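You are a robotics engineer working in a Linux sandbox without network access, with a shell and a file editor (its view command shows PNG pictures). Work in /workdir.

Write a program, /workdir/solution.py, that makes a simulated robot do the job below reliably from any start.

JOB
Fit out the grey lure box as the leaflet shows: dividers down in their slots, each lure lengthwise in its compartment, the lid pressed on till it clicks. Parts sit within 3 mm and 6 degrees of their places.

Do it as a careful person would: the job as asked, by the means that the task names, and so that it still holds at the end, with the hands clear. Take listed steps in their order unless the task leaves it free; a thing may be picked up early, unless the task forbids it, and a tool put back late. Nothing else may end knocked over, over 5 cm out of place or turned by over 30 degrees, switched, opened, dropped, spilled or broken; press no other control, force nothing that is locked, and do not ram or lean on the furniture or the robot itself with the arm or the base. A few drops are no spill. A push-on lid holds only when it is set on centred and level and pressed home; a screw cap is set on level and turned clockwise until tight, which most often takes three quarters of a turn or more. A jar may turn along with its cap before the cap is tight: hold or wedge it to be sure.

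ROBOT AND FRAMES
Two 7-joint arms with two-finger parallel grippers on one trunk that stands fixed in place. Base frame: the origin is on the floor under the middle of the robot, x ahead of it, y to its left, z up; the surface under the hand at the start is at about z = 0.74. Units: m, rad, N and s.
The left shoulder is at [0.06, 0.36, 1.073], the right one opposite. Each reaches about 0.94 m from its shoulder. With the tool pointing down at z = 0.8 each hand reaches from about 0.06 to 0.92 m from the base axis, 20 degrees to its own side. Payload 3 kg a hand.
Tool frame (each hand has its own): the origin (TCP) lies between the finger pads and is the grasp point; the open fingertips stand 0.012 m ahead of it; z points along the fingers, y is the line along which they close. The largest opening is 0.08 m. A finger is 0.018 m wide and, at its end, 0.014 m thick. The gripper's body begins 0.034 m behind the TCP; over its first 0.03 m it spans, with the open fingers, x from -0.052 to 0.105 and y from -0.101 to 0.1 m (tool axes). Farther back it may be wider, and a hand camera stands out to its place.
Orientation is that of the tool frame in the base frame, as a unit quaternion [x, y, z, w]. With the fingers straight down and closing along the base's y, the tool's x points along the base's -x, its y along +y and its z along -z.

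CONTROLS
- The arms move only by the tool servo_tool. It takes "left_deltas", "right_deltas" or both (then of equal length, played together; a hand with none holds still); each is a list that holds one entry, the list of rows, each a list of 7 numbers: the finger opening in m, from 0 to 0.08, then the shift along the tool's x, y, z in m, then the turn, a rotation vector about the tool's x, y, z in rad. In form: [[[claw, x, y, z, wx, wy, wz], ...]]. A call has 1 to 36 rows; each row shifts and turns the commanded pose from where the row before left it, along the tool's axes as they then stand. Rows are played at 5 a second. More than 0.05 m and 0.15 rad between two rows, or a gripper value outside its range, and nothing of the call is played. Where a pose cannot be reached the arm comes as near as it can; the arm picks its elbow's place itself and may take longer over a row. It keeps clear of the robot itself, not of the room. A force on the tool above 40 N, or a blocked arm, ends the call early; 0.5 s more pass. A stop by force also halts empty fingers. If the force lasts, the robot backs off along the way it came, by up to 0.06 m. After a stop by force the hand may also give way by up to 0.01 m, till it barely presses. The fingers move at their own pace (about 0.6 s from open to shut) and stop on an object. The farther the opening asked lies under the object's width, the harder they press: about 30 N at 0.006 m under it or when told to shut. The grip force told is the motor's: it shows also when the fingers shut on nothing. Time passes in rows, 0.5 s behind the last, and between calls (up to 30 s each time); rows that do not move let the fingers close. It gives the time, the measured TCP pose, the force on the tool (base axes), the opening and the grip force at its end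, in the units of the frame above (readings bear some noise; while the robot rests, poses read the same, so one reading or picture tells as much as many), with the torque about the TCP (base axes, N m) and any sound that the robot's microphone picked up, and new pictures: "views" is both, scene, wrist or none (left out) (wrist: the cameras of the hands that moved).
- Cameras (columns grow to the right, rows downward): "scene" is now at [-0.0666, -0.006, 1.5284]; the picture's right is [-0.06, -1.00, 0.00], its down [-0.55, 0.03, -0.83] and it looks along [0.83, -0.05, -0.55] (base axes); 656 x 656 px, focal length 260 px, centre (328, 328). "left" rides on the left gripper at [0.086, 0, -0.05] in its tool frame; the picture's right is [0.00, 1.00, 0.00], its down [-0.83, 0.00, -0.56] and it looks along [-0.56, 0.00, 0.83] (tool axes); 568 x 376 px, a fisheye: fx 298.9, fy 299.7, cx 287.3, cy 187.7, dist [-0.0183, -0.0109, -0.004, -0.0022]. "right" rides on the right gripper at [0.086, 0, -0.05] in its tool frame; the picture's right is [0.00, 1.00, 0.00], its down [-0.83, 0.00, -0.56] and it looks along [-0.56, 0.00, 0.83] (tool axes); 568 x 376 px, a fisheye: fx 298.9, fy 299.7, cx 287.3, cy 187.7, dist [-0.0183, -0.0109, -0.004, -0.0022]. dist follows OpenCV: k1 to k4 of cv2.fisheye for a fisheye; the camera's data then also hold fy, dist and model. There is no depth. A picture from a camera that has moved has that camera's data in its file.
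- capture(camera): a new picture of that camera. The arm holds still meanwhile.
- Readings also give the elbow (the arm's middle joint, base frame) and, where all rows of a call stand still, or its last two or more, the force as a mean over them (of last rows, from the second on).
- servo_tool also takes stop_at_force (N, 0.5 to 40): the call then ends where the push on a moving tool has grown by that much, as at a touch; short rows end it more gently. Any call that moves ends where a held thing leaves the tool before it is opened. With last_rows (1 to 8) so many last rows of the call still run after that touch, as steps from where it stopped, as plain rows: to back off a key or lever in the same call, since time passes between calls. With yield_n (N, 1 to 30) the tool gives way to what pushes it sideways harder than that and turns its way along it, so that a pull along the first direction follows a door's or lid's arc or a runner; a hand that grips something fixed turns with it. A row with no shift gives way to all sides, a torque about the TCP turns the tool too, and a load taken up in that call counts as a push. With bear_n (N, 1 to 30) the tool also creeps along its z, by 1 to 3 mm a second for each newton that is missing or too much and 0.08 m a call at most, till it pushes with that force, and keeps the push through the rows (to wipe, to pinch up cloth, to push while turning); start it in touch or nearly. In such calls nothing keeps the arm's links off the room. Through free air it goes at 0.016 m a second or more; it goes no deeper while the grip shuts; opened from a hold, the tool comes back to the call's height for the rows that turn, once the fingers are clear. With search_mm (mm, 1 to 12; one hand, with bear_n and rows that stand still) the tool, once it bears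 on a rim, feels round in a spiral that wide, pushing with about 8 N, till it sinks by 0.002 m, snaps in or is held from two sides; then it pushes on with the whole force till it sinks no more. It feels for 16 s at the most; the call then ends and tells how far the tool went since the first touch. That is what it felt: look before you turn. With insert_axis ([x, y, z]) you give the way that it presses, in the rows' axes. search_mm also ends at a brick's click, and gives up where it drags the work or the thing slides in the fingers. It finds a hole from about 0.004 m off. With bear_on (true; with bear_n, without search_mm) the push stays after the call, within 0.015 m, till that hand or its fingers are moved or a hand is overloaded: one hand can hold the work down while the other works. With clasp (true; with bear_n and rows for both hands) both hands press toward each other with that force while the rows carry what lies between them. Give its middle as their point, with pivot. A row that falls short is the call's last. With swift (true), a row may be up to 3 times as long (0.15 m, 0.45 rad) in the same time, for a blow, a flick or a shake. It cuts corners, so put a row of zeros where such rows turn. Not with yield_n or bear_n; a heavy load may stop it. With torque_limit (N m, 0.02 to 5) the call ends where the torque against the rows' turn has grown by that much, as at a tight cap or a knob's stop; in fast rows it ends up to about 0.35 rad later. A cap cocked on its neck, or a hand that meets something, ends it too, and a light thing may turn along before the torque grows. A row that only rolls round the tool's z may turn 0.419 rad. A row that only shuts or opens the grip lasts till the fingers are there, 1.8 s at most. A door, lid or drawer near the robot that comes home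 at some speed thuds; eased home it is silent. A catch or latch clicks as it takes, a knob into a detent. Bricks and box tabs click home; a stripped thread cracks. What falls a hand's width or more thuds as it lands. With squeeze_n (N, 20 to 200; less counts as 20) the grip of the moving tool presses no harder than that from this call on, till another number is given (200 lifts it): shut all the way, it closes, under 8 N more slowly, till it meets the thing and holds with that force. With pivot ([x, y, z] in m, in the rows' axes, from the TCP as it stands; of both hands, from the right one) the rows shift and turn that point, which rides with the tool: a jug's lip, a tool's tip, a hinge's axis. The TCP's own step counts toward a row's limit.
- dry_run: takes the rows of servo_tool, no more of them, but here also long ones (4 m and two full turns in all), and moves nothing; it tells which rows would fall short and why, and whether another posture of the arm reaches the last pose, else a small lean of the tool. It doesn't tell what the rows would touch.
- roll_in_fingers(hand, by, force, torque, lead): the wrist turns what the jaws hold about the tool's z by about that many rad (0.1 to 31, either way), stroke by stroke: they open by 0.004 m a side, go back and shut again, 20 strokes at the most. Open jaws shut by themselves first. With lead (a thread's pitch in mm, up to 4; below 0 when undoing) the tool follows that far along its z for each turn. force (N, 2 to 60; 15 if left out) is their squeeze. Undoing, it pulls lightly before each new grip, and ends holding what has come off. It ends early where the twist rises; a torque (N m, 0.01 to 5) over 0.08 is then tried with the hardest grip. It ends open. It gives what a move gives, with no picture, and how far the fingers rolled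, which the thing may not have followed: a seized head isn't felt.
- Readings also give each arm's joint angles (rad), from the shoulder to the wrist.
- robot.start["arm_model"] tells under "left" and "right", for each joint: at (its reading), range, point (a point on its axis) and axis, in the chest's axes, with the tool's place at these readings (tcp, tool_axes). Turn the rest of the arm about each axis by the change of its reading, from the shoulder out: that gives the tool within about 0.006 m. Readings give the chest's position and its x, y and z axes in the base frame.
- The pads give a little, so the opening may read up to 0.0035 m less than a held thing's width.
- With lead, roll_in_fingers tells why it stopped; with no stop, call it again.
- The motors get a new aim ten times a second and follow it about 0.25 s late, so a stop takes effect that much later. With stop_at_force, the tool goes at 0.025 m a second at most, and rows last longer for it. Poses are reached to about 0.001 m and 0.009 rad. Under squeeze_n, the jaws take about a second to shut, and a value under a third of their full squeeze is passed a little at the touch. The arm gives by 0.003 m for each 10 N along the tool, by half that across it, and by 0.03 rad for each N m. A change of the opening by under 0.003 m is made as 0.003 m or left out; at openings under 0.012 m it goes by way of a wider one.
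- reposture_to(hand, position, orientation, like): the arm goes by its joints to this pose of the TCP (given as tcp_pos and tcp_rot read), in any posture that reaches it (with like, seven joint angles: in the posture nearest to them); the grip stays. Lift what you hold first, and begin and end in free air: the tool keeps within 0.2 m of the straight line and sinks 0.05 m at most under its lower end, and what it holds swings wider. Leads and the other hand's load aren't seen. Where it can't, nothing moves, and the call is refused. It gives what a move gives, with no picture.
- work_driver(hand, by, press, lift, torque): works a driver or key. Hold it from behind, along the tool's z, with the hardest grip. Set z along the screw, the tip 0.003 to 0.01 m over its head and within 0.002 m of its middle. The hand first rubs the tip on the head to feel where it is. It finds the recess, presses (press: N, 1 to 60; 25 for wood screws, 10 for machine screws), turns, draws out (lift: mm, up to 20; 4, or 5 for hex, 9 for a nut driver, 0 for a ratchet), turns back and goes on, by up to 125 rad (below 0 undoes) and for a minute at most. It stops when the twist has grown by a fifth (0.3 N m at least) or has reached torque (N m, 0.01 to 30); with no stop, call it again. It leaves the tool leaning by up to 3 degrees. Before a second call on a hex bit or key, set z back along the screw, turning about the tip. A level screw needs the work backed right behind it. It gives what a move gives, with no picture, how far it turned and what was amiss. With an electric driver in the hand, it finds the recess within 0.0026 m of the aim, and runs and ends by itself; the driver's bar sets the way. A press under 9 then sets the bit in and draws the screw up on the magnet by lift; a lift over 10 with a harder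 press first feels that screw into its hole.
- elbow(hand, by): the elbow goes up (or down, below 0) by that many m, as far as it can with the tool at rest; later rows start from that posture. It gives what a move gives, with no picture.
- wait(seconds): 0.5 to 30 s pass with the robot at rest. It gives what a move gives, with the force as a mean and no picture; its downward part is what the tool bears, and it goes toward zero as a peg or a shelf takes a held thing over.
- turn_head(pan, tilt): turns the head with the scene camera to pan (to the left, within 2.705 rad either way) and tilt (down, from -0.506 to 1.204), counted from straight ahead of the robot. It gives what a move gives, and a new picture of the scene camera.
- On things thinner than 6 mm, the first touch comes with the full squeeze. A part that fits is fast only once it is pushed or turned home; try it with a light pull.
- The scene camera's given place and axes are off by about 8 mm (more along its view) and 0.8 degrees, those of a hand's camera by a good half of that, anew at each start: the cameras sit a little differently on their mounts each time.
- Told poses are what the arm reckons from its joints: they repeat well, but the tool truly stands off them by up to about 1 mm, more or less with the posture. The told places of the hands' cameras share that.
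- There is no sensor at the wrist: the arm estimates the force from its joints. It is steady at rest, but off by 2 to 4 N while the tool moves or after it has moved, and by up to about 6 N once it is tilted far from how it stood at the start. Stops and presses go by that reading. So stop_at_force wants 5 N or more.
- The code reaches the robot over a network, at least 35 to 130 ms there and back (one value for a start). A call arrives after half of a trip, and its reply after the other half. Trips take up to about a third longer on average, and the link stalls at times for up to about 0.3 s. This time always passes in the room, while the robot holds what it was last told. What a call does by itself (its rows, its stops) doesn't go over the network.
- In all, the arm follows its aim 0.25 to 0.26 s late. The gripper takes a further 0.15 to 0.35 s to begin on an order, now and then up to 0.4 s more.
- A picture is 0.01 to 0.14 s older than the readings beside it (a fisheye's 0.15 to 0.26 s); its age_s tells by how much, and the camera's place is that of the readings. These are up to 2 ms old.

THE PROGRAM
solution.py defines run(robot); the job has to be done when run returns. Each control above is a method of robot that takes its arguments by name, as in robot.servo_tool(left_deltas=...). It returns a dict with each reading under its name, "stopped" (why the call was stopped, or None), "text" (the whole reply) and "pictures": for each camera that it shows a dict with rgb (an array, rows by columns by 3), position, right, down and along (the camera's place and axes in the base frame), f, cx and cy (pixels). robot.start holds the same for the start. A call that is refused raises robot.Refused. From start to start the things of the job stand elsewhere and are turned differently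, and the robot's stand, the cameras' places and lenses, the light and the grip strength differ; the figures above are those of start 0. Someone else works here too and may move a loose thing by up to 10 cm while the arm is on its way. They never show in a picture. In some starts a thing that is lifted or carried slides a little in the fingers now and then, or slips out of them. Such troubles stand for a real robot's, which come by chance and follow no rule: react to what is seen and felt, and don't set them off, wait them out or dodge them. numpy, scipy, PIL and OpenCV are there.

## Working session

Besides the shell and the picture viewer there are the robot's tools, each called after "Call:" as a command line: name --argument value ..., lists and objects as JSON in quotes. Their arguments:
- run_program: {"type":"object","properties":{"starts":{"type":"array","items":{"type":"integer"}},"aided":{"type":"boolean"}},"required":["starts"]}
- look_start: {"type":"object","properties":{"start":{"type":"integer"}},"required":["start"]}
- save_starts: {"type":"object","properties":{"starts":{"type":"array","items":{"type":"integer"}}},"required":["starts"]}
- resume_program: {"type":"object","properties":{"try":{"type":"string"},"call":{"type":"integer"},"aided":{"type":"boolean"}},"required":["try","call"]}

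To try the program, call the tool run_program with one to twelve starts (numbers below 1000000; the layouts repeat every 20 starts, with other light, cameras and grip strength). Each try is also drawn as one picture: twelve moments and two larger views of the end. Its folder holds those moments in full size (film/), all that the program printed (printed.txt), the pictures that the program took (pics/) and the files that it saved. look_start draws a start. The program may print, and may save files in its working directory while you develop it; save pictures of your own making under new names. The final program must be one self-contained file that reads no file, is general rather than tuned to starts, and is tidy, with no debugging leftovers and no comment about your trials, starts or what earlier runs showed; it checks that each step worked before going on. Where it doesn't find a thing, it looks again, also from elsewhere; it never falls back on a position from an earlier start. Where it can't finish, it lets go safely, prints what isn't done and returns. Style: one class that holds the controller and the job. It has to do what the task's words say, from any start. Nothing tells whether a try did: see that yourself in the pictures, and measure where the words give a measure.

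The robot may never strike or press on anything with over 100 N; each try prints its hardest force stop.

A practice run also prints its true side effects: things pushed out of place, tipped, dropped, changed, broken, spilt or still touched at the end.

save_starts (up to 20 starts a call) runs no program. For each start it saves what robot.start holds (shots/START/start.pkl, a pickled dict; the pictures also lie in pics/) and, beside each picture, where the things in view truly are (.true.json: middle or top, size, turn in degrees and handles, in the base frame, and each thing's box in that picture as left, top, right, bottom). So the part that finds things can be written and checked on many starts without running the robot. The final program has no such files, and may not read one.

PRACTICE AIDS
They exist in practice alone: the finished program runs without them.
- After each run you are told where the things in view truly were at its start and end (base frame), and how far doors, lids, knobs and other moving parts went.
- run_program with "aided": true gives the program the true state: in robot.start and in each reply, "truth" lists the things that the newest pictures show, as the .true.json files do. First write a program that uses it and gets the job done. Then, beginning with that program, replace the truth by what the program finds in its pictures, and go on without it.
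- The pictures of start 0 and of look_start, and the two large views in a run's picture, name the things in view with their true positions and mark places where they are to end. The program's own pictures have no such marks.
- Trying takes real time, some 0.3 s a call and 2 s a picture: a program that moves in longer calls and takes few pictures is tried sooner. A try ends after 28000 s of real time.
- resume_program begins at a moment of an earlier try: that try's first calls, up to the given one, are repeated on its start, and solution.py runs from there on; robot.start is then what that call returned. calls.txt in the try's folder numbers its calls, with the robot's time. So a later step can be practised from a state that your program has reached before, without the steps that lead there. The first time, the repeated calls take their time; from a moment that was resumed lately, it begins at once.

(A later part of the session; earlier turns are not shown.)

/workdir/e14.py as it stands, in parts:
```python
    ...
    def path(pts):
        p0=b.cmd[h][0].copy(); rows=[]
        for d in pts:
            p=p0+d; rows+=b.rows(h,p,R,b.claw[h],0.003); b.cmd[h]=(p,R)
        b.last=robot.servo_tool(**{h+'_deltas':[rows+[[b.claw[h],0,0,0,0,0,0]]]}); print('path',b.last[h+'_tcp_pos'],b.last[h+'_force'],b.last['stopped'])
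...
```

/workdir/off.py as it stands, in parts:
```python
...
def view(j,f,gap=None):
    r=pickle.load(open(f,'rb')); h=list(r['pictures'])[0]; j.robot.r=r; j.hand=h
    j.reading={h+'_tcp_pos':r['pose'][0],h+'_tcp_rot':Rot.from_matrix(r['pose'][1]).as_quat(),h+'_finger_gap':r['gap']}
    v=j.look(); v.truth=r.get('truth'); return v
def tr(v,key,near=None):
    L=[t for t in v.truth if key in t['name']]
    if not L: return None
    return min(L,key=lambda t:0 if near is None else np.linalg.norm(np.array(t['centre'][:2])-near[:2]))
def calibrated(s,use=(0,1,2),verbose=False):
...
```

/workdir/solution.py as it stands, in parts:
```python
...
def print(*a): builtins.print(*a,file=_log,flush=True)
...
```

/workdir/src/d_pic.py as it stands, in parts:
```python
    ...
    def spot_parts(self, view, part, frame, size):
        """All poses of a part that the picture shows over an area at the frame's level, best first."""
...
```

```bash
cd /workdir && cat src/d_pic.py && cat off.py && cat t8.py
```

```text
    # ------------------------------------------------------------------ pictures

    def told_mount(self, hand):
        """The camera's place and rotation vector in the tool frame, as the robot tells them."""
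        picture, pose = self.reading["pictures"][hand], self.pose(hand)
        axes = self.axes(pose).T @ np.array([picture[key] for key in ("right", "down", "along")]).T
        return np.r_[(picture["position"] - pose[:3]) @ self.axes(pose),
                     Rotation.from_matrix(axes).as_rotvec()]

    def look(self):
        """Takes a picture with the working hand, which must be at rest."""
        picture = self.robot.capture(camera=self.hand)["pictures"][self.hand]
        rgb = cv2.GaussianBlur(np.asarray(picture["rgb"], np.float32), (0, 0), 0.6)
        view = SimpleNamespace(hand=self.hand, lens=picture, pose=self.pose(), gap=self.gap(),
                               rgb=rgb * self.balance.get(self.hand, np.float32(1)), maps={})
        view.open = self.open_field(view)
        return view

    def open_field(self, view):
        """The mask of the pixels that neither the lens's edge nor a finger hides."""
        rows, columns = view.rgb.shape[:2]
        mask = np.zeros((rows, columns), np.float32)
        cv2.circle(mask, (int(view.lens["cx"]), int(view.lens["cy"])), int(view.lens["f"]), 1, -1)
        mask[:3] = mask[-8:] = mask[:, :3] = mask[:, -3:] = 0
        pad = self.grid([-10, 10], [0, 17], [-7, 10])
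        shank = np.r_[self.grid([-10, 10], [9, 17], [-6]), self.grid([-12, 12], [25, 40], [-34])]
        for side in (1, -1):
            for block in (pad, shank):
                points = (block * MM + [0, view.gap / 2, 0]) * [1, side, 1]
                pixels = self.project(view, self.from_tool(view.pose, points))
                cv2.fillConvexPoly(mask, cv2.convexHull(np.rint(pixels).astype(np.int32)), 0)
        return mask

    def to_camera(self, view, points, mount=None):
        mount = self.mount[view.hand] if mount is None else mount
        in_tool = (points - view.pose[:3]) @ self.axes(view.pose)
        return (in_tool - mount[:3]) @ cv2.Rodrigues(mount[3:])[0]

    def project(self, view, points, mount=None):
        """The pixels at which the fisheye shows points of the base frame."""
        seen, lens = self.to_camera(view, points, mount), view.lens
        radius = np.maximum(np.hypot(seen[..., 0], seen[..., 1]), 1e-9)
        angle = np.minimum(np.arctan2(radius, seen[..., 2]), 1.4)
        scale = angle * np.polyval([*lens["dist"][::-1], 1], angle ** 2) / radius
        return seen[..., :2] * scale[..., None] * [lens["f"], lens["fy"]] + [lens["cx"], lens["cy"]]

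    @staticmethod
    def sample(image, pixels):
        spots = np.ascontiguousarray(pixels.reshape(len(pixels), -1, 2), np.float32)
        values = cv2.remap(image, spots, None, cv2.INTER_LINEAR, borderMode=cv2.BORDER_REPLICATE)
        return values.reshape(pixels.shape[:-1] + image.shape[2:])

    def colour_map(self, view, name):
        """Per pixel: how much it is of a paint, how warm it is, or the log of its blue."""
        if name not in view.maps:
            red, blue, top = view.rgb[..., 0], view.rgb[..., 2], view.rgb.max(-1)
            if name == "warmth":
                result = (red - blue) / (red + blue + 10)
            elif name == "rim":
                result = np.log(blue + 8)
            elif name == "black":
                usual = np.median(top[view.open > 0])
                warmth = np.clip(self.colour_map(view, "warmth"), 0, 0.15)
                colour = np.clip((top - view.rgb.min(-1)) / (top + 10) - 0.25, 0, 0.3)
                result = np.clip(np.log((usual + 8) / (top + 8)) - 4 * warmth - 4 * colour + 0.2, -0.5, 2)
            else:
                hue, spread, least, full = self.PAINTS[name]
                off = self.wrap(cv2.cvtColor(view.rgb, cv2.COLOR_RGB2HSV)[..., 0] - hue, 360)
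                saturation = (top - view.rgb.min(-1)) / (top + 8)
                result = np.clip((saturation - least) / (full - least), 0, 1) * np.exp(-(off / spread) ** 4)
            view.maps[name] = result.astype(np.float32)
        return view.maps[name]

    def plan_view(self, view, frame, size, step):
        """A level grid of points about a frame, with their pixels and whether they are in sight."""
        xs, ys = (np.arange(-side / 2, side / 2, step) for side in size)
        points = self.place(frame, self.grid(xs, ys, [0])).reshape(len(xs), len(ys), 3)
        pixels = self.project(view, points)
        return points, pixels, self.sample(view.open, pixels) > 0.5

    # ------------------------------------------------------------------ fitting edges

    def cross_lines(self, view, points, ahead, outside):
        """The pixels of points on edges, and the edges' normals in the picture towards outside."""
        pixels = self.project(view, points)
        along = self.project(view, ahead) - pixels
        normals = along[:, ::-1] * [1, -1] / np.maximum(np.linalg.norm(along, axis=1), 1e-9)[:, None]
        flip = np.sign(((self.project(view, outside) - pixels) * normals).sum(1))
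        return pixels, normals * flip[:, None]

    def slopes(self, image, pixels, normals, reach, span):
        """The slope of an image across each edge, every quarter pixel, averaged along the edge."""
        offsets = np.arange(-reach - 3, reach + 3.01, 0.25)[:, None, None]
        sweep = np.linspace(-span, span, 5)[:, None] * (normals[:, None, None, ::-1] * [1, -1])
        spots = pixels[:, None, None] + offsets * normals[:, None, None] + sweep
        return 4 * gaussian_filter1d(self.sample(image, spots).mean(2), 2.5, axis=1, order=1)[:, 12:-12]

    def strongest(self, view, score, least, points, pixels, normals, in_sight=None):
        """Picks the best peak across each edge and keeps the edges that have a clear one."""
        best = np.clip(score.argmax(1), 1, score.shape[1] - 2)
        before, peak, after = (score[np.arange(len(best)), best + step] for step in (-1, 0, 1))
        fine = np.clip((before - after) / np.minimum(2 * (before - 2 * peak + after), -1e-9), -1, 1)
        offset = (best + fine - (score.shape[1] - 1) / 2) / 4
        if in_sight is None:
            in_sight = self.sample(view.open, pixels[None])[0] > 0.5
        keep = in_sight & (peak > least) & (peak >= np.maximum(before, after))
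        return SimpleNamespace(view=view, points=points[keep], normals=normals[keep],
                               pixels=(pixels + normals * offset[:, None])[keep], tried=in_sight.sum())

    def misfit(self, edges, points, mount=None):
        return ((self.project(edges.view, points, mount) - edges.pixels) * edges.normals).sum(1)

    @staticmethod
    def solve(misfit, guess, prior, spread, noise):
        """Robust least squares; a value with no spread stays at its prior."""
        spread = np.asarray(spread, float)
        free = spread > 0

        def values(steps):
            result = np.array(prior, float)
            result[free] += steps * spread[free]
            return result

        def cost(steps):
            errors = misfit(values(steps)) / noise
            return np.r_[np.sign(errors) * np.sqrt(np.log1p(errors ** 2)), steps]

        return values(least_squares(cost, (guess - prior)[free] / spread[free], max_nfev=12).x)

    # ------------------------------------------------------------------ cameras

    def finger_marks(self, gap):
        """Points on the dark pads' edges in the tool frame, with the ways along and across them."""
        marks = ([((9, 10.2, z), (0, 0, 1), (0, 1, 0)) for z in (-2, 1, 4, 6)]
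                 + [((9, y, 8.5), (0, 1, 0), (0, 0, 1)) for y in (4, 6, 8)]
                 + [((x, 10, -6.2), (1, 0, 0), (0, 0, -1)) for x in (-5, -1, 3, 6)])
        marks = np.array(marks) * MM
        marks[:, 0, 1] += gap / 2
        return np.r_[marks, marks * [1, -1, 1]].transpose(1, 0, 2)

    def finger_edges(self, view, reach):
        points, along, across = self.finger_marks(view.gap)
        pixels, normals = self.cross_lines(
            view, *(self.from_tool(view.pose, p) for p in (points, points + along, points + across)))
        score = self.slopes(view.rgb.mean(-1), pixels, normals, reach, 2)
        return self.strongest(view, score, 3, points, pixels, normals, np.ones(len(points), bool))

    def place_camera(self, view):
        """Finds where the camera sits from the open fingers, and its white balance from their grey."""
        points, _, across = self.finger_marks(view.gap)
        shifts = self.grid(*[np.arange(-14, 14.1) * MM] * 3)[:, None]
        shade = np.log(view.rgb.mean(-1) + 8)
        light, dark = (self.sample(shade, self.project(view, self.from_tool(view.pose, p - shifts)))
                       for p in (points + across, points - across))
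        contrast = np.sqrt(np.maximum(light - dark, 0)).sum(1)
        self.mount[view.hand][:3] += shifts[contrast.argmax(), 0]
        grey = self.grid([9 * MM], np.array([-1, 1]) * (view.gap / 2 + 12.7 * MM), np.arange(-3, 7) * MM)
        colour = self.sample(view.rgb, self.project(view, self.from_tool(view.pose, grey))[None])[0].mean(0)
        self.balance[view.hand] = colour.mean() / colour

    def refine_camera(self, views, box):
        """Fits the camera's mount to the fingers and to the level rim of the box."""
        hand = views[0].hand
        prior = np.r_[self.mount[hand], np.tile(box, len(views))]
        spread = np.r_[[5 * MM] * 3, [0.6 * DEG] * 3, [20 * MM, 20 * MM, 2 * MM, 5 * DEG] * len(views)]
        state = prior
        for reach in (8, 4, 2, 2):
            rims = [self.rim_edges(view, pose, reach) for view, pose in zip(views, state[6:].reshape(-1, 4))]
            fingers = [self.finger_edges(view, reach) for view in views]

            def misfit(values):
                return np.concatenate(
                    [self.misfit(edges, self.place(pose, edges.points), values[:6])
                     for edges, pose in zip(rims, values[6:].reshape(-1, 4))]
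                    + [self.misfit(edges, self.from_tool(edges.view.pose, edges.points), values[:6])
                       for edges in fingers])

            state = self.solve(misfit, state, prior, spread, reach / 5)
            self.mount[hand] = state[:6].copy()

    # ------------------------------------------------------------------ seeing the box

    def rim_edges(self, view, box, reach):
        """Finds the tops of the box's walls, which show as light bands."""
        lengthwise = self.grid([-self.RIM_X, -self.RIB_X, self.RIB_X, self.RIM_X],
                               np.outer([-1, 1], [12, 23, 46, 56, 69, 82, 95]).ravel() * MM, [0])
        ends = self.grid(np.add.outer([-44.5, 0, 44.5], [-12, -4, 4, 12]).ravel() * MM,
                         [-self.RIM_Y, self.RIM_Y], [0])
        points = np.r_[lengthwise, ends]
        across = np.repeat([[1, 0, 0], [0, 1, 0]], [len(lengthwise), len(ends)], axis=0)
        half = across * np.where(np.abs(points[:, :1]) == self.RIB_X, 1.25 * MM, 1.0 * MM)
        pixels, normals = self.cross_lines(
            view, *(self.place(box, p) for p in (points, points + half[:, [1, 0, 2]], points + half)))
        rise, fall = (side * self.slopes(self.colour_map(view, "rim"),
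                                         self.project(view, self.place(box, points - side * half)),
                                         normals, reach, 4) for side in (1, -1))
        score = rise + fall + 2 * np.sqrt(np.maximum(rise, 0) * np.maximum(fall, 0))
        return self.strongest(view, score, 0.05, points, pixels, normals)

    def fit_box(self, view, guess):
        """The box's pose near a guess, or None where the picture doesn't bear it out."""
        box = guess
        for reach in (14, 6, 3, 2):
            edges = self.rim_edges(view, box, reach)
            box = self.solve(lambda pose: self.misfit(edges, self.place(pose, edges.points)),
                             box, guess, [10 * MM, 10 * MM, 2 * MM, 5 * DEG], reach / 5)
        good = np.abs(self.misfit(edges, self.place(box, edges.points))) < 1
        self.dbg = (good.sum(), edges.tried, good[np.abs(edges.points[:, 1]) == self.RIM_Y].sum())
        at_ends = np.abs(edges.points[:, 1]) == self.RIM_Y
        return box if good.sum() > max(0.55 * edges.tried, 15) and good[at_ends].sum() >= 4 else None

    def spot_box(self, view):
        """Searches a whole picture for a grey patch on the board that fits the box's rim."""
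        rim, step = self.TABLE + self.BOARD + self.BOX[2], 3 * MM
        frame = np.array([0.6, 0, rim - self.BOX[2] / 2, 0])
        points, pixels, in_sight = self.plan_view(view, frame, (0.8, 1.2), step)
        warmth = np.clip(self.sample(self.colour_map(view, "warmth"), pixels), 0, 0.1)
        warmth = np.where(in_sight, warmth, 0.05).astype(np.float32)
        span = np.arange(-55, 56) * step
        window = self.grid(span, span, [0]).reshape(len(span), len(span), 3)
        turns, scores = np.arange(-90, 90, 4) * DEG, []
        for turn in turns:
            inner, gap, outer = (self.covers(np.array([0, 0, 0, turn]), self.BOX, window, margin * MM)
                                 for margin in (0, 12, 30))
            ring = outer & ~gap
            scores.append(cv2.filter2D(warmth, -1, (ring / ring.sum() - inner / inner.sum()).astype(np.float32)))
        scores = np.array(scores)
        for _ in range(3):
            turn, row, column = np.unravel_index(scores.argmax(), scores.shape)
            guess = np.r_[points[row, column, :2], rim, turns[turn]]
            for nudge in self.grid([0, -1, 1], [0, -1, 1], [0]) * 12 * MM:
                box = self.fit_box(view, guess + np.r_[nudge, 0])
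                if box is not None:
                    return box
            scores[:, np.linalg.norm(points[..., :2] - guess[:2], axis=-1) < 0.05] = -1
        return None

    # ------------------------------------------------------------------ seeing the loose parts

    def outline(self, view, part, pose):
        """Points of a part that lie on its outline in the picture, with their pixels and normals."""
        seen = self.to_camera(view, self.place(pose, part.points))
        flat = (seen[:, :2] / np.maximum(seen[:, 2:], 1e-3)).astype(np.float32)
        hull = cv2.convexHull(flat, returnPoints=False)[:, 0]
        hull = np.r_[hull, hull[0]]
        run = np.r_[0, np.cumsum(np.linalg.norm(np.diff(flat[hull], axis=0), axis=1))]
        marks = (np.arange(72) + 0.5) / 72 * run[-1]
        points, ahead = (np.stack([np.interp(at, run, axis) for axis in part.points[hull].T], 1)
                         for at in (marks, marks + run[-1] / 500))
        shown = points[:, 2] > part.hidden
        points, ahead = points[shown], ahead[shown]
        return (points, *self.cross_lines(view, *(self.place(pose, p) for p in (points, ahead, points * 1.1))))

    def contrast(self, view, part, pose, width):
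        """How much more of the part's paint lies just inside its outline than just outside."""
        _, pixels, normals = self.outline(view, part, pose)
        in_sight = self.sample(view.open, pixels[None])[0] > 0.5
        steps = np.array([-1, -0.5, 0.5, 1])[:, None, None] * width
        paint = self.sample(self.colour_map(view, part.paint), pixels + steps * normals)
        return np.clip(paint[:2].mean(0) - paint[2:].mean(0), -0.3, 0.8)[in_sight].sum() / max(in_sight.sum(), 24)

    def fit_part(self, view, part, guess, lift=0.0):
        """Fits a part's outline near a guess; gives the pose and the share of the outline that fits."""
        pose = guess
        for reach in (10, 6, 3, 3):
            points, pixels, normals = self.outline(view, part, pose)
            score = -self.slopes(self.colour_map(view, part.paint), pixels, normals, reach, 1)
            edges = self.strongest(view, score, 0.05, points, pixels, normals)
            pose = self.solve(lambda value: self.misfit(edges, self.place(value, edges.points)),
                              pose, guess, [15 * MM, 15 * MM, lift, 20 * DEG], reach / 4)
        errors = self.misfit(edges, self.place(pose, edges.points))
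        return pose, np.exp(-(errors / 1.5) ** 2).sum() / max(edges.tried, 24)

    def spot_parts(self, view, part, frame, size):
        """All poses of a part that the picture shows over an area at the frame's level, best first."""
        step = 1.5 * MM
        points, pixels, in_sight = self.plan_view(view, frame + [0, 0, part.middle, 0], size, step)
        mask = (self.sample(self.colour_map(view, part.paint), pixels) > 0.5) & in_sight
        mask = cv2.morphologyEx(mask.astype(np.uint8), cv2.MORPH_CLOSE, np.ones((3, 3), np.uint8))
        count, labels, stats, _ = cv2.connectedComponentsWithStats(mask)
        found = []
        for label in range(1, count):
            if not 0.25 * np.prod(part.size[:2]) < stats[label, cv2.CC_STAT_AREA] * step ** 2 < 0.004:
                continue
            middle = points[labels == label].mean(0)
            guesses = [np.r_[middle, turn] for turn in np.arange(-90, 90, 12) * DEG]
            guess = max(guesses, key=lambda pose: self.contrast(view, part, pose, 5))
            pose, share = max((self.fit_part(view, part, guess + [0, 0, 0, turn]) for turn in (0, np.pi)),
                              key=lambda fit: fit[1])
            found.append((share, pose, self.contrast(view, part, pose, 4)))
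        return sorted(found, key=lambda fit: -fit[0])

"""offline harness"""
import sys,pickle,numpy as np,glob,types
from scipy.spatial.transform import Rotation as Rot
from cam import truth,save
exec(''.join(open(f).read() for f in sorted(glob.glob('/workdir/src/[a-z]_*.py'))))
np.set_printoptions(precision=2,suppress=True,linewidth=220)
class Fake:
    def __init__(s,st): s.start=pickle.load(open(f'/workdir/shots/{st%20}/start.pkl','rb'))
    def capture(s,camera): return s.r
def job(st): return LureBoxJob(Fake(st))
def view(j,f,gap=None):
    r=pickle.load(open(f,'rb')); h=list(r['pictures'])[0]; j.robot.r=r; j.hand=h
    j.reading={h+'_tcp_pos':r['pose'][0],h+'_tcp_rot':Rot.from_matrix(r['pose'][1]).as_quat(),h+'_finger_gap':r['gap']}
    v=j.look(); v.truth=r.get('truth'); return v
def tr(v,key,near=None):
    L=[t for t in v.truth if key in t['name']]
    if not L: return None
    return min(L,key=lambda t:0 if near is None else np.linalg.norm(np.array(t['centre'][:2])-near[:2]))
def calibrated(s,use=(0,1,2),verbose=False):
    j=job(s); c=np.array([t for t in truth(s) if 'grey' in t['name']][0]['centre']); c[2]=0.788
    for h in ('left','right'):
        m0=j.mount[h].copy()
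        j.place_camera(view(j,f'runs/006_start{s}/cal_{h}0.pkl')); m1=j.mount[h].copy()
        V=[view(j,f'runs/006_start{s}/cal_{h}{i}.pkl') for i in use]
        box=j.spot_box(V[0]); j.refine_camera(V,box)
        if verbose:
            print(s,h[0],'spot',(box[:3]-c)*1000,'coarse',(m1-m0)[:3]*1000,'fine',(j.mount[h]-m0)[:3]*1000,np.degrees((j.mount[h]-m0)[3:]),j.balance[h])
            E=np.array([j.fit_box(view(j,f'runs/006_start{s}/cal_{h}{i}.pkl'),box)-np.r_[c,0] for i in range(6)])*[1000,1000,1000,57.3]
            print('      fits mean',E.mean(0),'std',E.std(0))
    j.box=np.r_[c,0]
    return j
from off import *
import time
for s in (0,1,2,5,10,14):
    t=time.time(); calibrated(s,verbose=True); 
print(time.time()-t)
```

```bash
cd /workdir && cat devbase.py && cat mk.sh && cat e16.py && ls runs && ls runs/006_start0 | head -100
```

```text
import numpy as np, cv2, pickle
from scipy.spatial.transform import Rotation as Rot
DOWN=np.diag([-1.,1.,-1.])
def ori(yaw=0,pitch=0,roll=0):
    return Rot.from_euler('z',yaw,degrees=True).as_matrix()@Rot.from_euler('y',pitch,degrees=True).as_matrix()@Rot.from_euler('x',roll,degrees=True).as_matrix()@DOWN
class B:
    def __init__(s,robot):
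        s.r=robot; s.last=robot.start; s.claw={h:robot.start[h+'_finger_gap'] for h in('left','right')}; s.n=0
        s.claw={h:min(0.08,v) for h,v in s.claw.items()}
        s.cmd={h:s.pose(h) for h in s.claw}
    def pose(s,h): return np.array(s.last[h+'_tcp_pos']),Rot.from_quat(s.last[h+'_tcp_rot']).as_matrix()
    def rows(s,h,p,R,claw,step=0.04,turn=0.13):
        p0,R0=s.cmd[h]; rv=Rot.from_matrix(R0.T@R).as_rotvec(); d=np.asarray(p)-p0
        n=max(1,int(np.ceil(max(np.linalg.norm(d)/step,np.linalg.norm(rv)/turn))))
        out=[];Rk=R0
        for i in range(n):
            out.append([claw,*(Rk.T@d/n),*(rv/n)]); Rk=Rk@Rot.from_rotvec(rv/n).as_matrix()
        return [[float(v) for v in r] for r in out]
    def move(s,h,p,R=None,claw=None,step=0.04,tail=1,quiet=False,**kw):
        if claw is not None: s.claw[h]=claw
        if R is None: R=s.cmd[h][1]
        p=np.array(p,float)
        rows=s.rows(h,p,R,s.claw[h],step)+[[s.claw[h],0,0,0,0,0,0]]*tail
        for i in range(0,len(rows),36):
            s.last=s.r.servo_tool(**{h+'_deltas':[rows[i:i+36]]},**kw)
            if s.last['stopped']: break
        q,Q=s.pose(h)
        s.cmd[h]=(q,R) if s.last['stopped'] else (p,R)
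        if not quiet or s.last['stopped']: print(h[0],np.round(p,4),'err',np.round((q-p)*1000,1),np.round(Rot.from_matrix(Q@R.T).as_rotvec(degrees=True),1),'F',s.last[h+'_force'],'gap',s.last[h+'_finger_gap'],s.last[h+'_grip_force'],(s.last['stopped'] or '')[:60],s.snd(),'t',s.last['time_s'])
        return s.last
    def snd(s): return [l for l in s.last['text'].split('\n') if 'sound' in l or 'hear' in l or 'click' in l] or ''
    def still(s,h,claw=None,n=1,**kw):
        if claw is not None: s.claw[h]=claw
        s.last=s.r.servo_tool(**{h+'_deltas':[[[s.claw[h],0,0,0,0,0,0]]*n]},**kw)
        print(h[0],'still',s.last[h+'_tcp_pos'],'F',s.last[h+'_force'],'gap',s.last[h+'_finger_gap'],s.last[h+'_grip_force'],s.last['stopped'] or '',s.snd(),'t',s.last['time_s'])
        return s.last
    def snap(s,h,name):
        r=s.r.capture(camera=h)
        r2={k:v for k,v in r.items()}
        r2['pose']=s.pose(h) if h!='scene' else None
        r2['gap']=s.last[h+'_finger_gap'] if h!='scene' else None
        pickle.dump(r2,open(name+'.pkl','wb')); return r
    def tell(s,h,name,key,c):
        r=s.snap(h,name)
        print('   ##',name,[(np.round((np.array(t['centre'])-c)*1000).astype(int).tolist(),t['yaw'],t['tilt'],t['foot_top_z']) for t in r['truth'] if key in t['name']])
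        return r['truth']
    def campose(s,h,campos,R):
        return np.asarray(campos)-R@np.array([0.086,0,-0.05])
import builtins
_log=open('log.txt','w')
def print(*a): builtins.print(*a,file=_log,flush=True)
#!/bin/bash
cat devbase.py $1 > solution.py
def run(robot):
    b=B(robot); np.set_printoptions(precision=2,suppress=True,linewidth=200)
    b.move('left',[0.40,0.55,1.02],ori(),quiet=True); h='right'
    def rep(tag,r):
        p,R=b.pose(h); pic=r['pictures'][h]; A=np.array([pic['right'],pic['down'],pic['along']])
        print(tag,'tcp-cmd',(p-b.cmd[h][0])*1000,Rot.from_matrix(R@b.cmd[h][1].T).as_rotvec(degrees=True),'cam-cmd',(pic['position']-b.cmd[h][0]-b.cmd[h][1]@[0.086,0,-0.05])*1000,'cam in tool',R.T@(pic['position']-p)*1000)
    for p,R in (([0.55,-0.1,0.9],ori()),([0.55,-0.2,0.84],ori()),([0.50,0.0,0.84],ori(90)),([0.50,0.0,0.90],ori(90)),([0.503,0.0,0.90],ori(90))):
        rep('move',b.move(h,p,R,quiet=True,views='wrist',tail=0))
        for i in range(3):
            b.last=robot.servo_tool(right_deltas=[[[0.08,0,0,0,0,0,0]]],views='wrist'); rep('   still',b.last)
        b.last=robot.wait(seconds=2); rep('   wait',robot.capture(camera=h))
    print(b.last['text'])
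002_start1
003_start6
004_start6
005_start6
006_start0
006_start1
006_start10
006_start14
006_start2
006_start5
007_start1
008_start2
009_start4
010_start4
011_start1
011_start2
011_start3
011_start7
011_start8
011_start9
012_start1
013_start9
014_start1
015_start1
016_start1
017_start0
017_start4
017_start6
017_start7
018_start6
black0_above.pkl
black0_done.pkl
black0_held.pkl
black0_over.pkl
black0_shut.pkl
blue0_above.pkl
blue0_done.pkl
blue0_held.pkl
blue0_over.pkl
blue0_shut.pkl
cal_left0.pkl
cal_left1.pkl
cal_left2.pkl
cal_left3.pkl
cal_left4.pkl
cal_left5.pkl
cal_right0.pkl
cal_right1.pkl
cal_right2.pkl
cal_right3.pkl
cal_right4.pkl
cal_right5.pkl
calls.txt
div0_above.pkl
div0_done.pkl
div0_held.pkl
div0_over.pkl
div0_shut.pkl
div1_above.pkl
div1_done.pkl
div1_held.pkl
div1_over.pkl
div1_shut.pkl
div2_above.pkl
div2_done.pkl
div2_held.pkl
div2_over.pkl
div2_shut.pkl
div3_above.pkl
div3_done.pkl
div3_held.pkl
div3_over.pkl
div3_shut.pkl
film
film.png
full.pkl
green0_above.pkl
green0_done.pkl
green0_held.pkl
green0_over.pkl
green0_shut.pkl
lid_above.pkl
lid_done.pkl
lid_far.pkl
lid_held.pkl
lid_over.pkl
lid_shut.pkl
pics
pink0_above.pkl
pink0_done.pkl
pink0_held.pkl
pink0_over.pkl
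pink0_shut.pkl
printed.txt
purple0_above.pkl
purple0_done.pkl
purple0_held.pkl
purple0_over.pkl
purple0_shut.pkl
red0_above.pkl
red0_done.pkl
red0_held.pkl
red0_over.pkl
red0_shut.pkl
scene.pkl
solution.py
yellow0_above.pkl
yellow0_done.pkl
yellow0_held.pkl
yellow0_over.pkl
yellow0_shut.pkl
```

```bash
cd /workdir && cat e6.py && cat cam.py && ls start0/pics && cat shots/0/pics/*scene.true.json | head -c 5000
```

```text
def run(robot):
    b=B(robot); T={t['name'].split()[0]:t for t in robot.start['truth']}
    c=np.array(T['grey']['centre']); c[2]=0
    b.move('left',[0.40,0.55,1.02],ori(),quiet=True)
    h='right'; R=ori(90)
    def where(n):
        L=[t for t in robot.capture(camera=h)['truth'] if n in t['name']]
        return L[0] if L else None
    def mv(p,R,**k): return b.move(h,p,R,quiet=True,**k)
    for n,o,spots in (('red',0.006,[(-0.0445,0.04),(0,0.0),(0.0445,-0.053),(-0.0445,-0.0),(0,0.053)]),('green',0.010,[(0.0445,-0.053),(0.0445,0.053)]),('pink',0.010,[(0,0.053)])):
        P=np.array(T[n]['centre']); home=P.copy()
        for k in range(20):
            p=P+[0,-o,0]; p[2]=home[2]
            mv([*p[:2],0.82],R,claw=0.04)
            mv(p+[0,0,0.006],R,step=0.02,stop_at_force=10)
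            mv(p+[0,0,0.006],R,claw=0,tail=4); g=b.last[h+'_finger_gap']
            mv([*p[:2],0.82],R)
            x,y=spots[k%len(spots)]; q=c+[x,y-o,0]
            mv(q+[0,0,0.82],R); mv(q+[0,0,0.802],R); t0=where(n)
            mv(q+[0,0,0.802],R,claw=g+0.008,tail=5); mv(q+[0,0,0.83],R); t1=where(n); bx=where('grey')
            if t0 is None or t1 is None: print(n,'lost'); break
            P=np.array(t1['centre'])
            print('DROP',n,(x,y),g,np.round((P-t0['centre'])*1000),t0['tilt'],t1['foot_top_z'],b.snd(),bx and np.round((bx['centre']-c)*1000))
            if n=='red':
                R2=ori(); mv([*P[:2],0.83],R2,claw=0.07); mv([*P[:2],0.772],R2,stop_at_force=8); off=np.zeros(3)
            else:
                R2=R; off=np.array([0,0.039,0]); mv([*(P+off)[:2],0.81],R2,claw=0.0105); mv([*(P+off)[:2],0.775],R2,step=0.004,stop_at_force=6); b.snap(h,f'{n}{k}')
            if b.last[h+'_tcp_pos'][2]>0.785: print('lost: blocked'); break
            mv(b.cmd[h][0],R2,claw=0,tail=4); print('TAIL',b.last[h+'_tcp_pos'][2],b.last[h+'_finger_gap'])
            z=b.cmd[h][0][2]
            mv([*(P+off)[:2],0.83],R2); t=where(n); print('LIFT',t and (t['centre'],t['tilt']))
            if t is None or t['centre'][2]<0.79: print('lost: tail'); break
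            mv([*(home+off)[:2],0.83],R2); mv([*(home+off)[:2],z-0.003],R2,stop_at_force=8); mv(b.cmd[h][0],R2,claw=b.last[h+'_finger_gap']+0.01,tail=4)
            mv([*(home+off)[:2],0.83],R2); P=np.array(where(n)['centre'])
        mv(b.cmd[h][0]+[0,0,0.06],R)
import numpy as np, cv2, json, pickle
def project(p, P):
    P=np.asarray(P,float); d=P-np.asarray(p['position'])
    x=d@np.asarray(p['right']); y=d@np.asarray(p['down']); z=d@np.asarray(p['along'])
    if p.get('model')=='fisheye':
        r=np.hypot(x,y); th=np.arctan2(r,z); k=p['dist']; t2=th*th
        td=th*(1+t2*(k[0]+t2*(k[1]+t2*(k[2]+t2*k[3]))))
        s=td/np.maximum(r,1e-9)
        return np.stack([p['cx']+p['f']*x*s,p['cy']+p['fy']*y*s],-1)
    return np.stack([p['cx']+p['f']*x/z,p['cy']+p['f']*y/z],-1)
def ortho(p,c,w,h,z,res):
    "top view: up = +x, left = +y"
    ys=c[1]+w/2-(np.arange(int(w/res))+.5)*res; xs=c[0]+h/2-(np.arange(int(h/res))+.5)*res
    Y,X=np.meshgrid(ys,xs); uv=project(p,np.stack([X,Y,np.full_like(X,z)],-1)).astype(np.float32)
    return cv2.remap(p['rgb'],uv[...,0],uv[...,1],cv2.INTER_CUBIC)
def load(path):
    p=json.load(open(path.replace('.png','.json'))); p['rgb']=cv2.imread(path)[...,::-1].copy(); return p
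def truth(s):
    th={}
    for c in ['scene','left','right']:
        for t in json.load(open(f'/workdir/shots/{s}/pics/000_{c}.true.json'))['things']:
            th[(t['name'],tuple(t['centre']))]=t
    return list(th.values())
def save(path,im): cv2.imwrite(path,np.ascontiguousarray(im[...,::-1]))
def ray(p,uv):
    uv=np.asarray(uv,float)
    if p.get('model')=='fisheye':
        x=(uv[...,0]-p['cx'])/p['f']; y=(uv[...,1]-p['cy'])/p['fy']; td=np.hypot(x,y); th=td.copy(); k=p['dist']
        for _ in range(10):
            t2=th*th; th=td/(1+t2*(k[0]+t2*(k[1]+t2*(k[2]+t2*k[3]))))
        s=np.sin(th)/np.maximum(td,1e-9); d=np.stack([x*s,y*s,np.cos(th)],-1)
    else:
        d=np.stack([(uv[...,0]-p['cx'])/p['f'],(uv[...,1]-p['cy'])/p['f'],np.ones(uv.shape[:-1])],-1)
    return d@np.array([p['right'],p['down'],p['along']])
def hit(p,uv,z):
    d=ray(p,uv); o=np.asarray(p['position']); return o+d*((z-o[2])/d[...,2:3])
000_left.json
000_left.png
000_right.json
000_right.png
000_scene.json
000_scene.png
{"time_s": 0.0, "things": [{"name": "orange divider", "centre": [0.558, -0.215, 0.771], "size": [0.003, 0.04, 0.029], "yaw": -90.0, "tilt": 0, "foot_top_z": [0.757, 0.786]}, {"name": "orange divider", "centre": [0.558, -0.257, 0.771], "size": [0.003, 0.04, 0.029], "yaw": -90.0, "tilt": 0, "foot_top_z": [0.757, 0.786]}, {"name": "orange divider", "centre": [0.558, -0.299, 0.771], "size": [0.003, 0.04, 0.029], "yaw": -90.0, "tilt": 0, "foot_top_z": [0.757, 0.786], "box": [395, 399, 400, 413]}, {"name": "orange divider", "centre": [0.558, -0.341, 0.771], "size": [0.003, 0.04, 0.029], "yaw": -90.0, "tilt": 0, "foot_top_z": [0.757, 0.786], "box": [406, 399, 411, 411]}, {"name": "green minnow lure", "centre": [0.68, -0.245, 0.762], "size": [0.016, 0.021, 0.087], "yaw": -76.0, "tilt":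 90, "foot_top_z": [0.754, 0.77], "box": [365, 382, 386, 387]}, {"name": "blue minnow lure", "centre": [0.755, 0.01, 0.762], "size": [0.016, 0.021, 0.087], "yaw": -76.0, "tilt": 90, "foot_top_z": [0.754, 0.77], "box": [302, 372, 322, 377]}, {"name": "pink popper lure", "centre": [0.625, -0.245, 0.763], "size": [0.019, 0.021, 0.089], "yaw": -88.0, "tilt": 90, "foot_top_z": [0.754, 0.773], "box": [367, 391, 390, 397]}, {"name": "purple pencil lure", "centre": [0.755, -0.12, 0.762], "size": [0.017, 0.019, 0.092], "yaw": -76.0, "tilt": 90, "foot_top_z": [0.754, 0.771], "box": [332, 371, 353, 375]}, {"name": "red crankbait lure", "centre": [0.625, -0.355, 0.763], "size": [0.018, 0.024, 0.055], "yaw": -81.0, "tilt": 90, "foot_top_z": [0.754, 0.772], "box": [399, 390, 415, 396]}, {"name": "yellow crankbait lure", "centre": [0.775, 0.12, 0.763], "size": [0.018, 0.024, 0.055], "yaw": -81.0, "tilt": 90, "foot_top_z": [0.754, 0.772]}, {"name": "black crankbait lure", "centre": [0.735, -0.245, 0.763], "size": [0.018, 0.024, 0.055], "yaw": -81.0, "tilt": 90, "foot_top_z": [0.754, 0.772], "box": [366, 372, 380, 377]}, {"name": "clear lid", "centre": [0.625, 0.223, 0.767], "size": [0.222, 0.141, 0.026], "yaw": 61.0, "tilt": 0, "foot_top_z": [0.754, 0.78], "box": [221, 381, 290, 427]}, {"name": "grey lure box", "centre": [0.625, -0.05, 0.771], "size": [0.216, 0.135, 0.034], "yaw": -90.0, "tilt": 0, "foot_top_z": [0.754, 0.788], "box": [299, 379, 359, 414]}, {"name": "lure packing board", "centre": [0.67, -0.05, 0.753], "size": [0.75, 0.3, 0.026], "yaw": -90.0, "tilt": 0, "foot_top_z": [0.74, 0.766], "box": [222, 362, 434, 431]}]}
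```

View /workdir/start0/pics/000_scene.png

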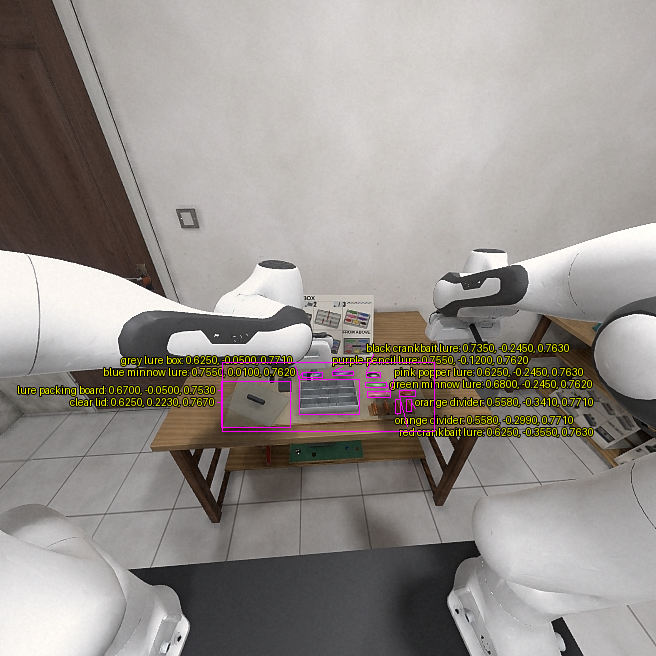

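View /workdir/start0/pics/000_left.png

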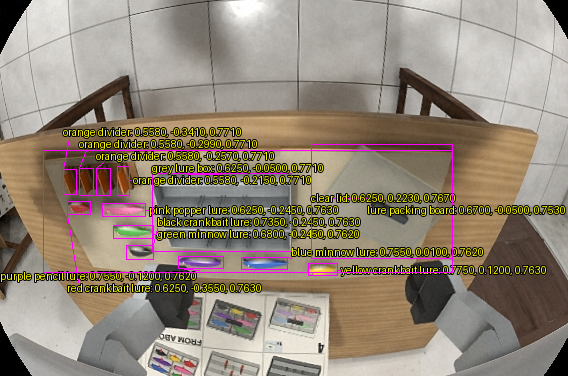

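```bash
cd /workdir && sed -n 1,200p runs/006_start0/solution.py | sed -n '/^def run/,$p'; cat > t9.py <<'E'
from off import *
import time
OFF={'minnow':14,'popper':2,'pencil':14,'crankbait':9}
J={s:calibrated(s) for s in (0,1,2,5,10,14)}
pickle.dump({s:(j.mount,j.balance,j.box) for s,j in J.items()},open('cal.pkl','wb'))
for s,j in J.items():
    for n in j.LURES:
        import os
        f=f'runs/006_start{s}/{n}0_above.pkl'
        if not os.path.exists(f): continue
        v=view(j,f); t=tr(v,n); t0=time.time()
        if t is None: print(s,n,'no truth'); continue
        F=j.spot_parts(v,j.parts[n],np.array([*t['centre'][:2],0.754,0]),(0.25,0.25))
        print(s,n,v.hand[0],[(round(sh,2),np.round((p[:3]-t['centre'])*1000,1).tolist(),round(np.degrees(p[3])-t['yaw']+OFF[j.LURES[n][0]],1),round(float(c),2)) for sh,p,c in F],t['yaw'],round(time.time()-t0,2))
E
python3 t9.py
```

```text
def run(robot):
    b=B(robot); T={t['name'].split()[0]:t for t in robot.start['truth']}
    c=np.array(T['grey']['centre']); c[2]=0
    PARK={'left':[0.40,0.50,1.02],'right':[0.40,-0.50,1.02]}
    cur=[None]
    def use(h):
        if cur[0] not in (None,h):
            o=cur[0]; p=b.cmd[o][0].copy(); p[2]=max(p[2],0.92); b.move(o,p,quiet=True); b.move(o,PARK[o],ori(),quiet=True)
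        if cur[0]!=h: b.move(h,[c[0],c[1]+(0.15 if h=='left' else -0.15),0.95],quiet=True)
        cur[0]=h
    def best(*pts): return min(SH,key=lambda h:max(np.linalg.norm(np.array(p[:2])-SH[h]) for p in pts))
    def find(tr,key,near=None):
        L=[np.array(t['centre']) for t in tr if key in t['name']]
        if not L: return None
        return L[0] if near is None else min(L,key=lambda p:np.linalg.norm(p[:2]-near[:2]))
    def rel(h,name,key):
        tr=b.snap(h,name)['truth']; p,R=b.pose(h); L=[t for t in tr if key in t['name']]
        if L:
            t=min(L,key=lambda t:np.linalg.norm(np.array(t['centre'])-p))
            print('REL',name,np.round(R.T@(np.array(t['centre'])-p)*1000,1),t['yaw'],t['tilt'],'box',np.round((np.array(t['centre'])-c)*1000),'gap',b.last[h+'_finger_gap'])
        return tr
    for h in PARK: b.move(h,PARK[h],ori(),quiet=True)
    b.snap('scene','scene')
    for h in ('left','right'):
        use(h); sg=1 if h=='right' else -1
        for k,(yaw,pitch,back,up) in enumerate([(0,0,0.12,0.26),(0,12,0.07,0.15),(0,-12,0.14,0.13),(sg*45,0,0.11,0.15),(sg*90,0,0.13,0.15),(sg*-30,0,0.11,0.15)]):
            R=ori(yaw,pitch); d=np.array([np.cos(np.radians(yaw)),np.sin(np.radians(yaw)),0])
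            b.move(h,b.campose(h,c+[0,0,0.788+up]-d*back,R),R,claw=0.08); b.snap(h,f'cal_{h}{k}')
    slots=[(0.0445,0),(0,0),(-0.0445,0.0353),(-0.0445,-0.0353)]
    R=ori()
    for k,sl in enumerate(slots):
        p=c+[-0.067,-0.165-0.042*k,0]; q=c+[*sl,0]; h=best(p,q); use(h)
        b.move(h,p+[0,0,0.83],R,claw=0.02,quiet=True); rel(h,f'div{k}_above','orange')
        b.move(h,p+[0,0,0.785],R,step=0.015,stop_at_force=10); 
        b.still(h,0.0); rel(h,f'div{k}_shut','orange')
        b.move(h,p+[0,0,0.83],R,step=0.015); rel(h,f'div{k}_held','orange')
        b.move(h,q+[0,0,0.82],R); rel(h,f'div{k}_over','orange')
        b.move(h,q+[0,0,0.78],R,step=0.004,stop_at_force=6)
        b.still(h,0.014)
        b.move(h,q+[0,0,0.84],R,step=0.015,quiet=True); rel(h,f'div{k}_done','orange')
    lures=dict(green=(0.0445,0.053,0.010),pink=(0,0.053,0.010),red=(-0.0445,0.0707,0.006),black=(-0.0445,-0.0707,0.006),purple=(0,-0.053,0.005),blue=(0.0445,-0.053,0.010),yellow=(-0.0445,0,0))
    for n,(x,y,o) in lures.items():
        P=np.array(T[n]['centre']); q=c+[x,y-o,0]; h=best(P,q); use(h)
        R=ori(0 if n=='yellow' else 90 if h=='right' else -90); claw=0.074 if n=='yellow' else 0.036
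        for a in range(3):
            p=P+[0,-o,0]
            b.move(h,[*p[:2],0.85],R,claw=claw,quiet=True); tr=rel(h,f'{n}{a}_above',n)
            P2=find(tr,n)
            if P2 is not None and np.linalg.norm(P2-P)>0.003: P=P2; print('MOVED',n,P-T[n]['centre']); continue
            b.move(h,p+[0,0,0.006],R,step=0.02,stop_at_force=8)
            g=b.still(h,0.0)[h+'_finger_gap']; tr=rel(h,f'{n}{a}_shut',n)
            if g<0.01:
                b.move(h,[*p[:2],0.90],R,claw=claw,quiet=True); P2=find(b.snap(h,f'{n}{a}_lost')['truth']+b.r.capture(camera='scene')['truth'],n); P=P2; print('MOVED',n,P-T[n]['centre']); continue
            b.move(h,[*p[:2],0.82],R,step=0.02); rel(h,f'{n}{a}_held',n)
            b.move(h,q+[0,0,0.82],R,quiet=True)
            b.move(h,q+[0,0,0.802],R,step=0.01,stop_at_force=8); rel(h,f'{n}{a}_over',n)
            g2=b.last[h+'_finger_gap']
            b.still(h,min(0.08,g+0.008))
            b.move(h,q+[0,0,0.86],R,quiet=True); tr=rel(h,f'{n}{a}_done',n)
            break
    h='left'; use(h); 
    b.move(h,b.campose(h,c+[-0.05,0,0.95],ori(0,12)),ori(0,12),claw=0.08); tr=b.snap(h,'full')['truth']
    t=([t for t in tr if 'clear' in t['name']] or [T['clear']])[0]
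    p=np.array(t['centre']); p[2]=0; yaw=(t['yaw']+150)%180-150; R=ori(yaw)
    b.move(h,b.campose(h,p+[-0.10,0,0.96],ori()),ori()); b.snap(h,'lid_far')
    b.move(h,p+[0,0,0.86],R,claw=0.04); rel(h,'lid_above','clear')
    b.move(h,p+[0,0,0.779],R,step=0.02,stop_at_force=10)
    b.still(h,0.0); rel(h,'lid_shut','clear')
    b.move(h,p+[0,0,0.83],R,step=0.02); rel(h,'lid_held','clear')
    R=ori(-90)
    b.move(h,c+[0,0,0.83],R)
    b.move(h,c+[0,0,0.82],R,step=0.01); rel(h,'lid_over','clear')
    b.move(h,c+[0,0,0.795],R,step=0.003,stop_at_force=6); 
    if b.last[h+'_tcp_pos'][2]<0.811: b.move(h,c+[0,0,0.785],R,step=0.002,stop_at_force=30)
    b.still(h,0.04)
    b.move(h,c+[0,0,0.9],R); rel(h,'lid_done','clear')
0 green r [(np.float64(0.77), [-1.3, 0.5, 0.0], np.float64(0.9), 0.75)] -77.0 0.08
0 pink r [(np.float64(0.82), [-0.9, 0.7, 0.5], np.float64(0.3), 0.68)] -88.0 0.06
0 red r [(np.float64(0.7), [-1.1, 1.1, 0.0], np.float64(-1.1), 0.73)] -81.0 0.06
0 black r [(np.float64(0.87), [-0.9, 1.3, 0.0], np.float64(0.2), 0.68), (np.float64(0.41), [-74.8, 89.1, -0.0], np.float64(108.2), 0.38)] -81.0 0.1
0 purple r [(np.float64(0.68), [-1.2, -1.1, 0.5], np.float64(-1.0), 0.69)] -75.0 0.06
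0 blue l [(np.float64(0.75), [-1.1, 0.4, 0.0], np.float64(-2.0), 0.76)] -74.0 0.06
0 yellow l [(np.float64(0.53), [0.5, 0.2, -0.0], np.float64(1.3), 0.58)] -79.0 0.08
1 green l [(np.float64(0.72), [-0.9, 1.1, 0.0], np.float64(-0.2), 0.7)] -76.0 0.08
1 pink l [(np.float64(0.8), [-0.7, -0.8, 0.5], np.float64(0.3), 0.78)] -88.0 0.06
1 red l [(np.float64(0.64), [-0.8, 1.0, 0.0], np.float64(-0.7), 0.71)] -81.0 0.06
1 black r [(np.float64(0.89), [-0.1, -0.3, 0.0], np.float64(-1.3), 0.68), (np.float64(0.48), [-97.7, 94.2, 0.0], np.float64(114.3), 0.39)] -80.0 0.1
1 purple l [(np.float64(0.73), [-0.3, -0.6, 0.5], np.float64(-1.9), 0.7)] -74.0 0.06
1 blue l [(np.float64(0.71), [-0.9, 0.2, 0.0], np.float64(-3.2), 0.71)] -73.0 0.06
1 yellow l [(np.float64(0.45), [0.8, 0.4, -0.0], np.float64(0.2), 0.58)] -78.0 0.08
2 green r [(np.float64(0.83), [-0.4, -0.8, 0.0], np.float64(-0.4), 0.75)] -76.0 0.08
2 pink r [(np.float64(0.82), [-0.3, 1.2, 0.5], np.float64(-0.3), 0.69)] -88.0 0.06
2 red r [(np.float64(0.74), [-0.2, 0.4, 0.0], np.float64(-1.3), 0.75)] -81.0 0.06
2 black r [(np.float64(0.88), [-0.3, 0.8, 0.0], np.float64(-0.3), 0.67)] -81.0 0.06
2 purple r [(np.float64(0.74), [-0.6, -2.8, 0.5], np.float64(-2.5), 0.69)] -74.0 0.05
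2 blue l [(np.float64(0.75), [-1.2, -1.2, 0.0], np.float64(-2.9), 0.75)] -73.0 0.06
2 yellow l [(np.float64(0.52), [0.6, -0.1, -0.0], np.float64(-0.1), 0.57)] -78.0 0.08
5 green l [(np.float64(0.77), [-0.6, -0.6, 0.0], np.float64(-1.5), 0.75)] -74.0 0.08
5 pink l [(np.float64(0.82), [-0.6, -0.3, 0.5], np.float64(0.2), 0.78)] -88.0 0.06
5 red l [(np.float64(0.64), [-0.2, 0.9, 0.0], np.float64(-1.2), 0.72)] -80.0 0.06
5 black r [(np.float64(0.9), [0.8, 0.7, -0.0], np.float64(-0.9), 0.63), (np.float64(0.38), [-99.7, 95.1, 0.0], np.float64(113.1), 0.32)] -80.0 0.1
5 purple l [(np.float64(0.8), [-0.9, -0.6, 0.5], np.float64(-3.9), 0.75)] -72.0 0.06
5 blue l [(np.float64(0.8), [-0.9, -0.4, 0.0], np.float64(-4.9), 0.76)] -71.0 0.06
5 yellow l [(np.float64(0.52), [0.6, -0.9, -0.0], np.float64(-3.7), 0.54)] -77.0 0.08
10 green l [(np.float64(0.75), [0.7, 0.6, 0.0], np.float64(-0.7), 0.75)] -75.0 0.08
10 pink l [(np.float64(0.83), [-0.3, -2.1, 0.5], np.float64(0.8), 0.77)] -88.0 0.06
10 red r [(np.float64(0.77), [-1.0, 0.4, 0.0], np.float64(-0.7), 0.74)] -81.0 0.06
10 black r [(np.float64(0.88), [-1.3, 1.1, -0.0], np.float64(-0.8), 0.68), (np.float64(0.54), [-77.3, 93.5, -0.0], np.float64(112.5), 0.29)] -80.0 0.1
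10 purple l [(np.float64(0.74), [-0.4, -1.9, 0.5], np.float64(-1.5), 0.76)] -74.0 0.06
10 blue l [(np.float64(0.78), [-0.2, -1.0, 0.0], np.float64(-3.7), 0.78)] -72.0 0.06
10 yellow l [(np.float64(0.48), [1.5, -0.9, -0.0], np.float64(-1.8), 0.55)] -78.0 0.08
14 green r [(np.float64(0.83), [-0.7, -0.1, 0.0], np.float64(-3.2), 0.76)] -73.0 0.08
14 pink r [(np.float64(0.81), [-0.6, 0.3, 0.5], np.float64(-0.1), 0.67)] -88.0 0.06
14 red r [(np.float64(0.78), [-0.6, 0.3, 0.0], np.float64(-2.8), 0.75)] -79.0 0.06
14 black r [(np.float64(0.89), [-0.5, 0.1, -0.0], np.float64(-2.1), 0.68), (np.float64(0.38), [-86.8, 94.5, -0.0], np.float64(112.0), 0.25)] -79.0 0.1
14 purple r [(np.float64(0.72), [-0.6, -1.8, 0.5], np.float64(-4.2), 0.71)] -72.0 0.06
14 blue l [(np.float64(0.71), [-1.9, 0.6, 0.0], np.float64(-4.9), 0.71)] -71.0 0.06
14 yellow l [(np.float64(0.55), [3.4, 5.4, 0.0], np.float64(70.8), 0.64)] -149.0 0.08
```

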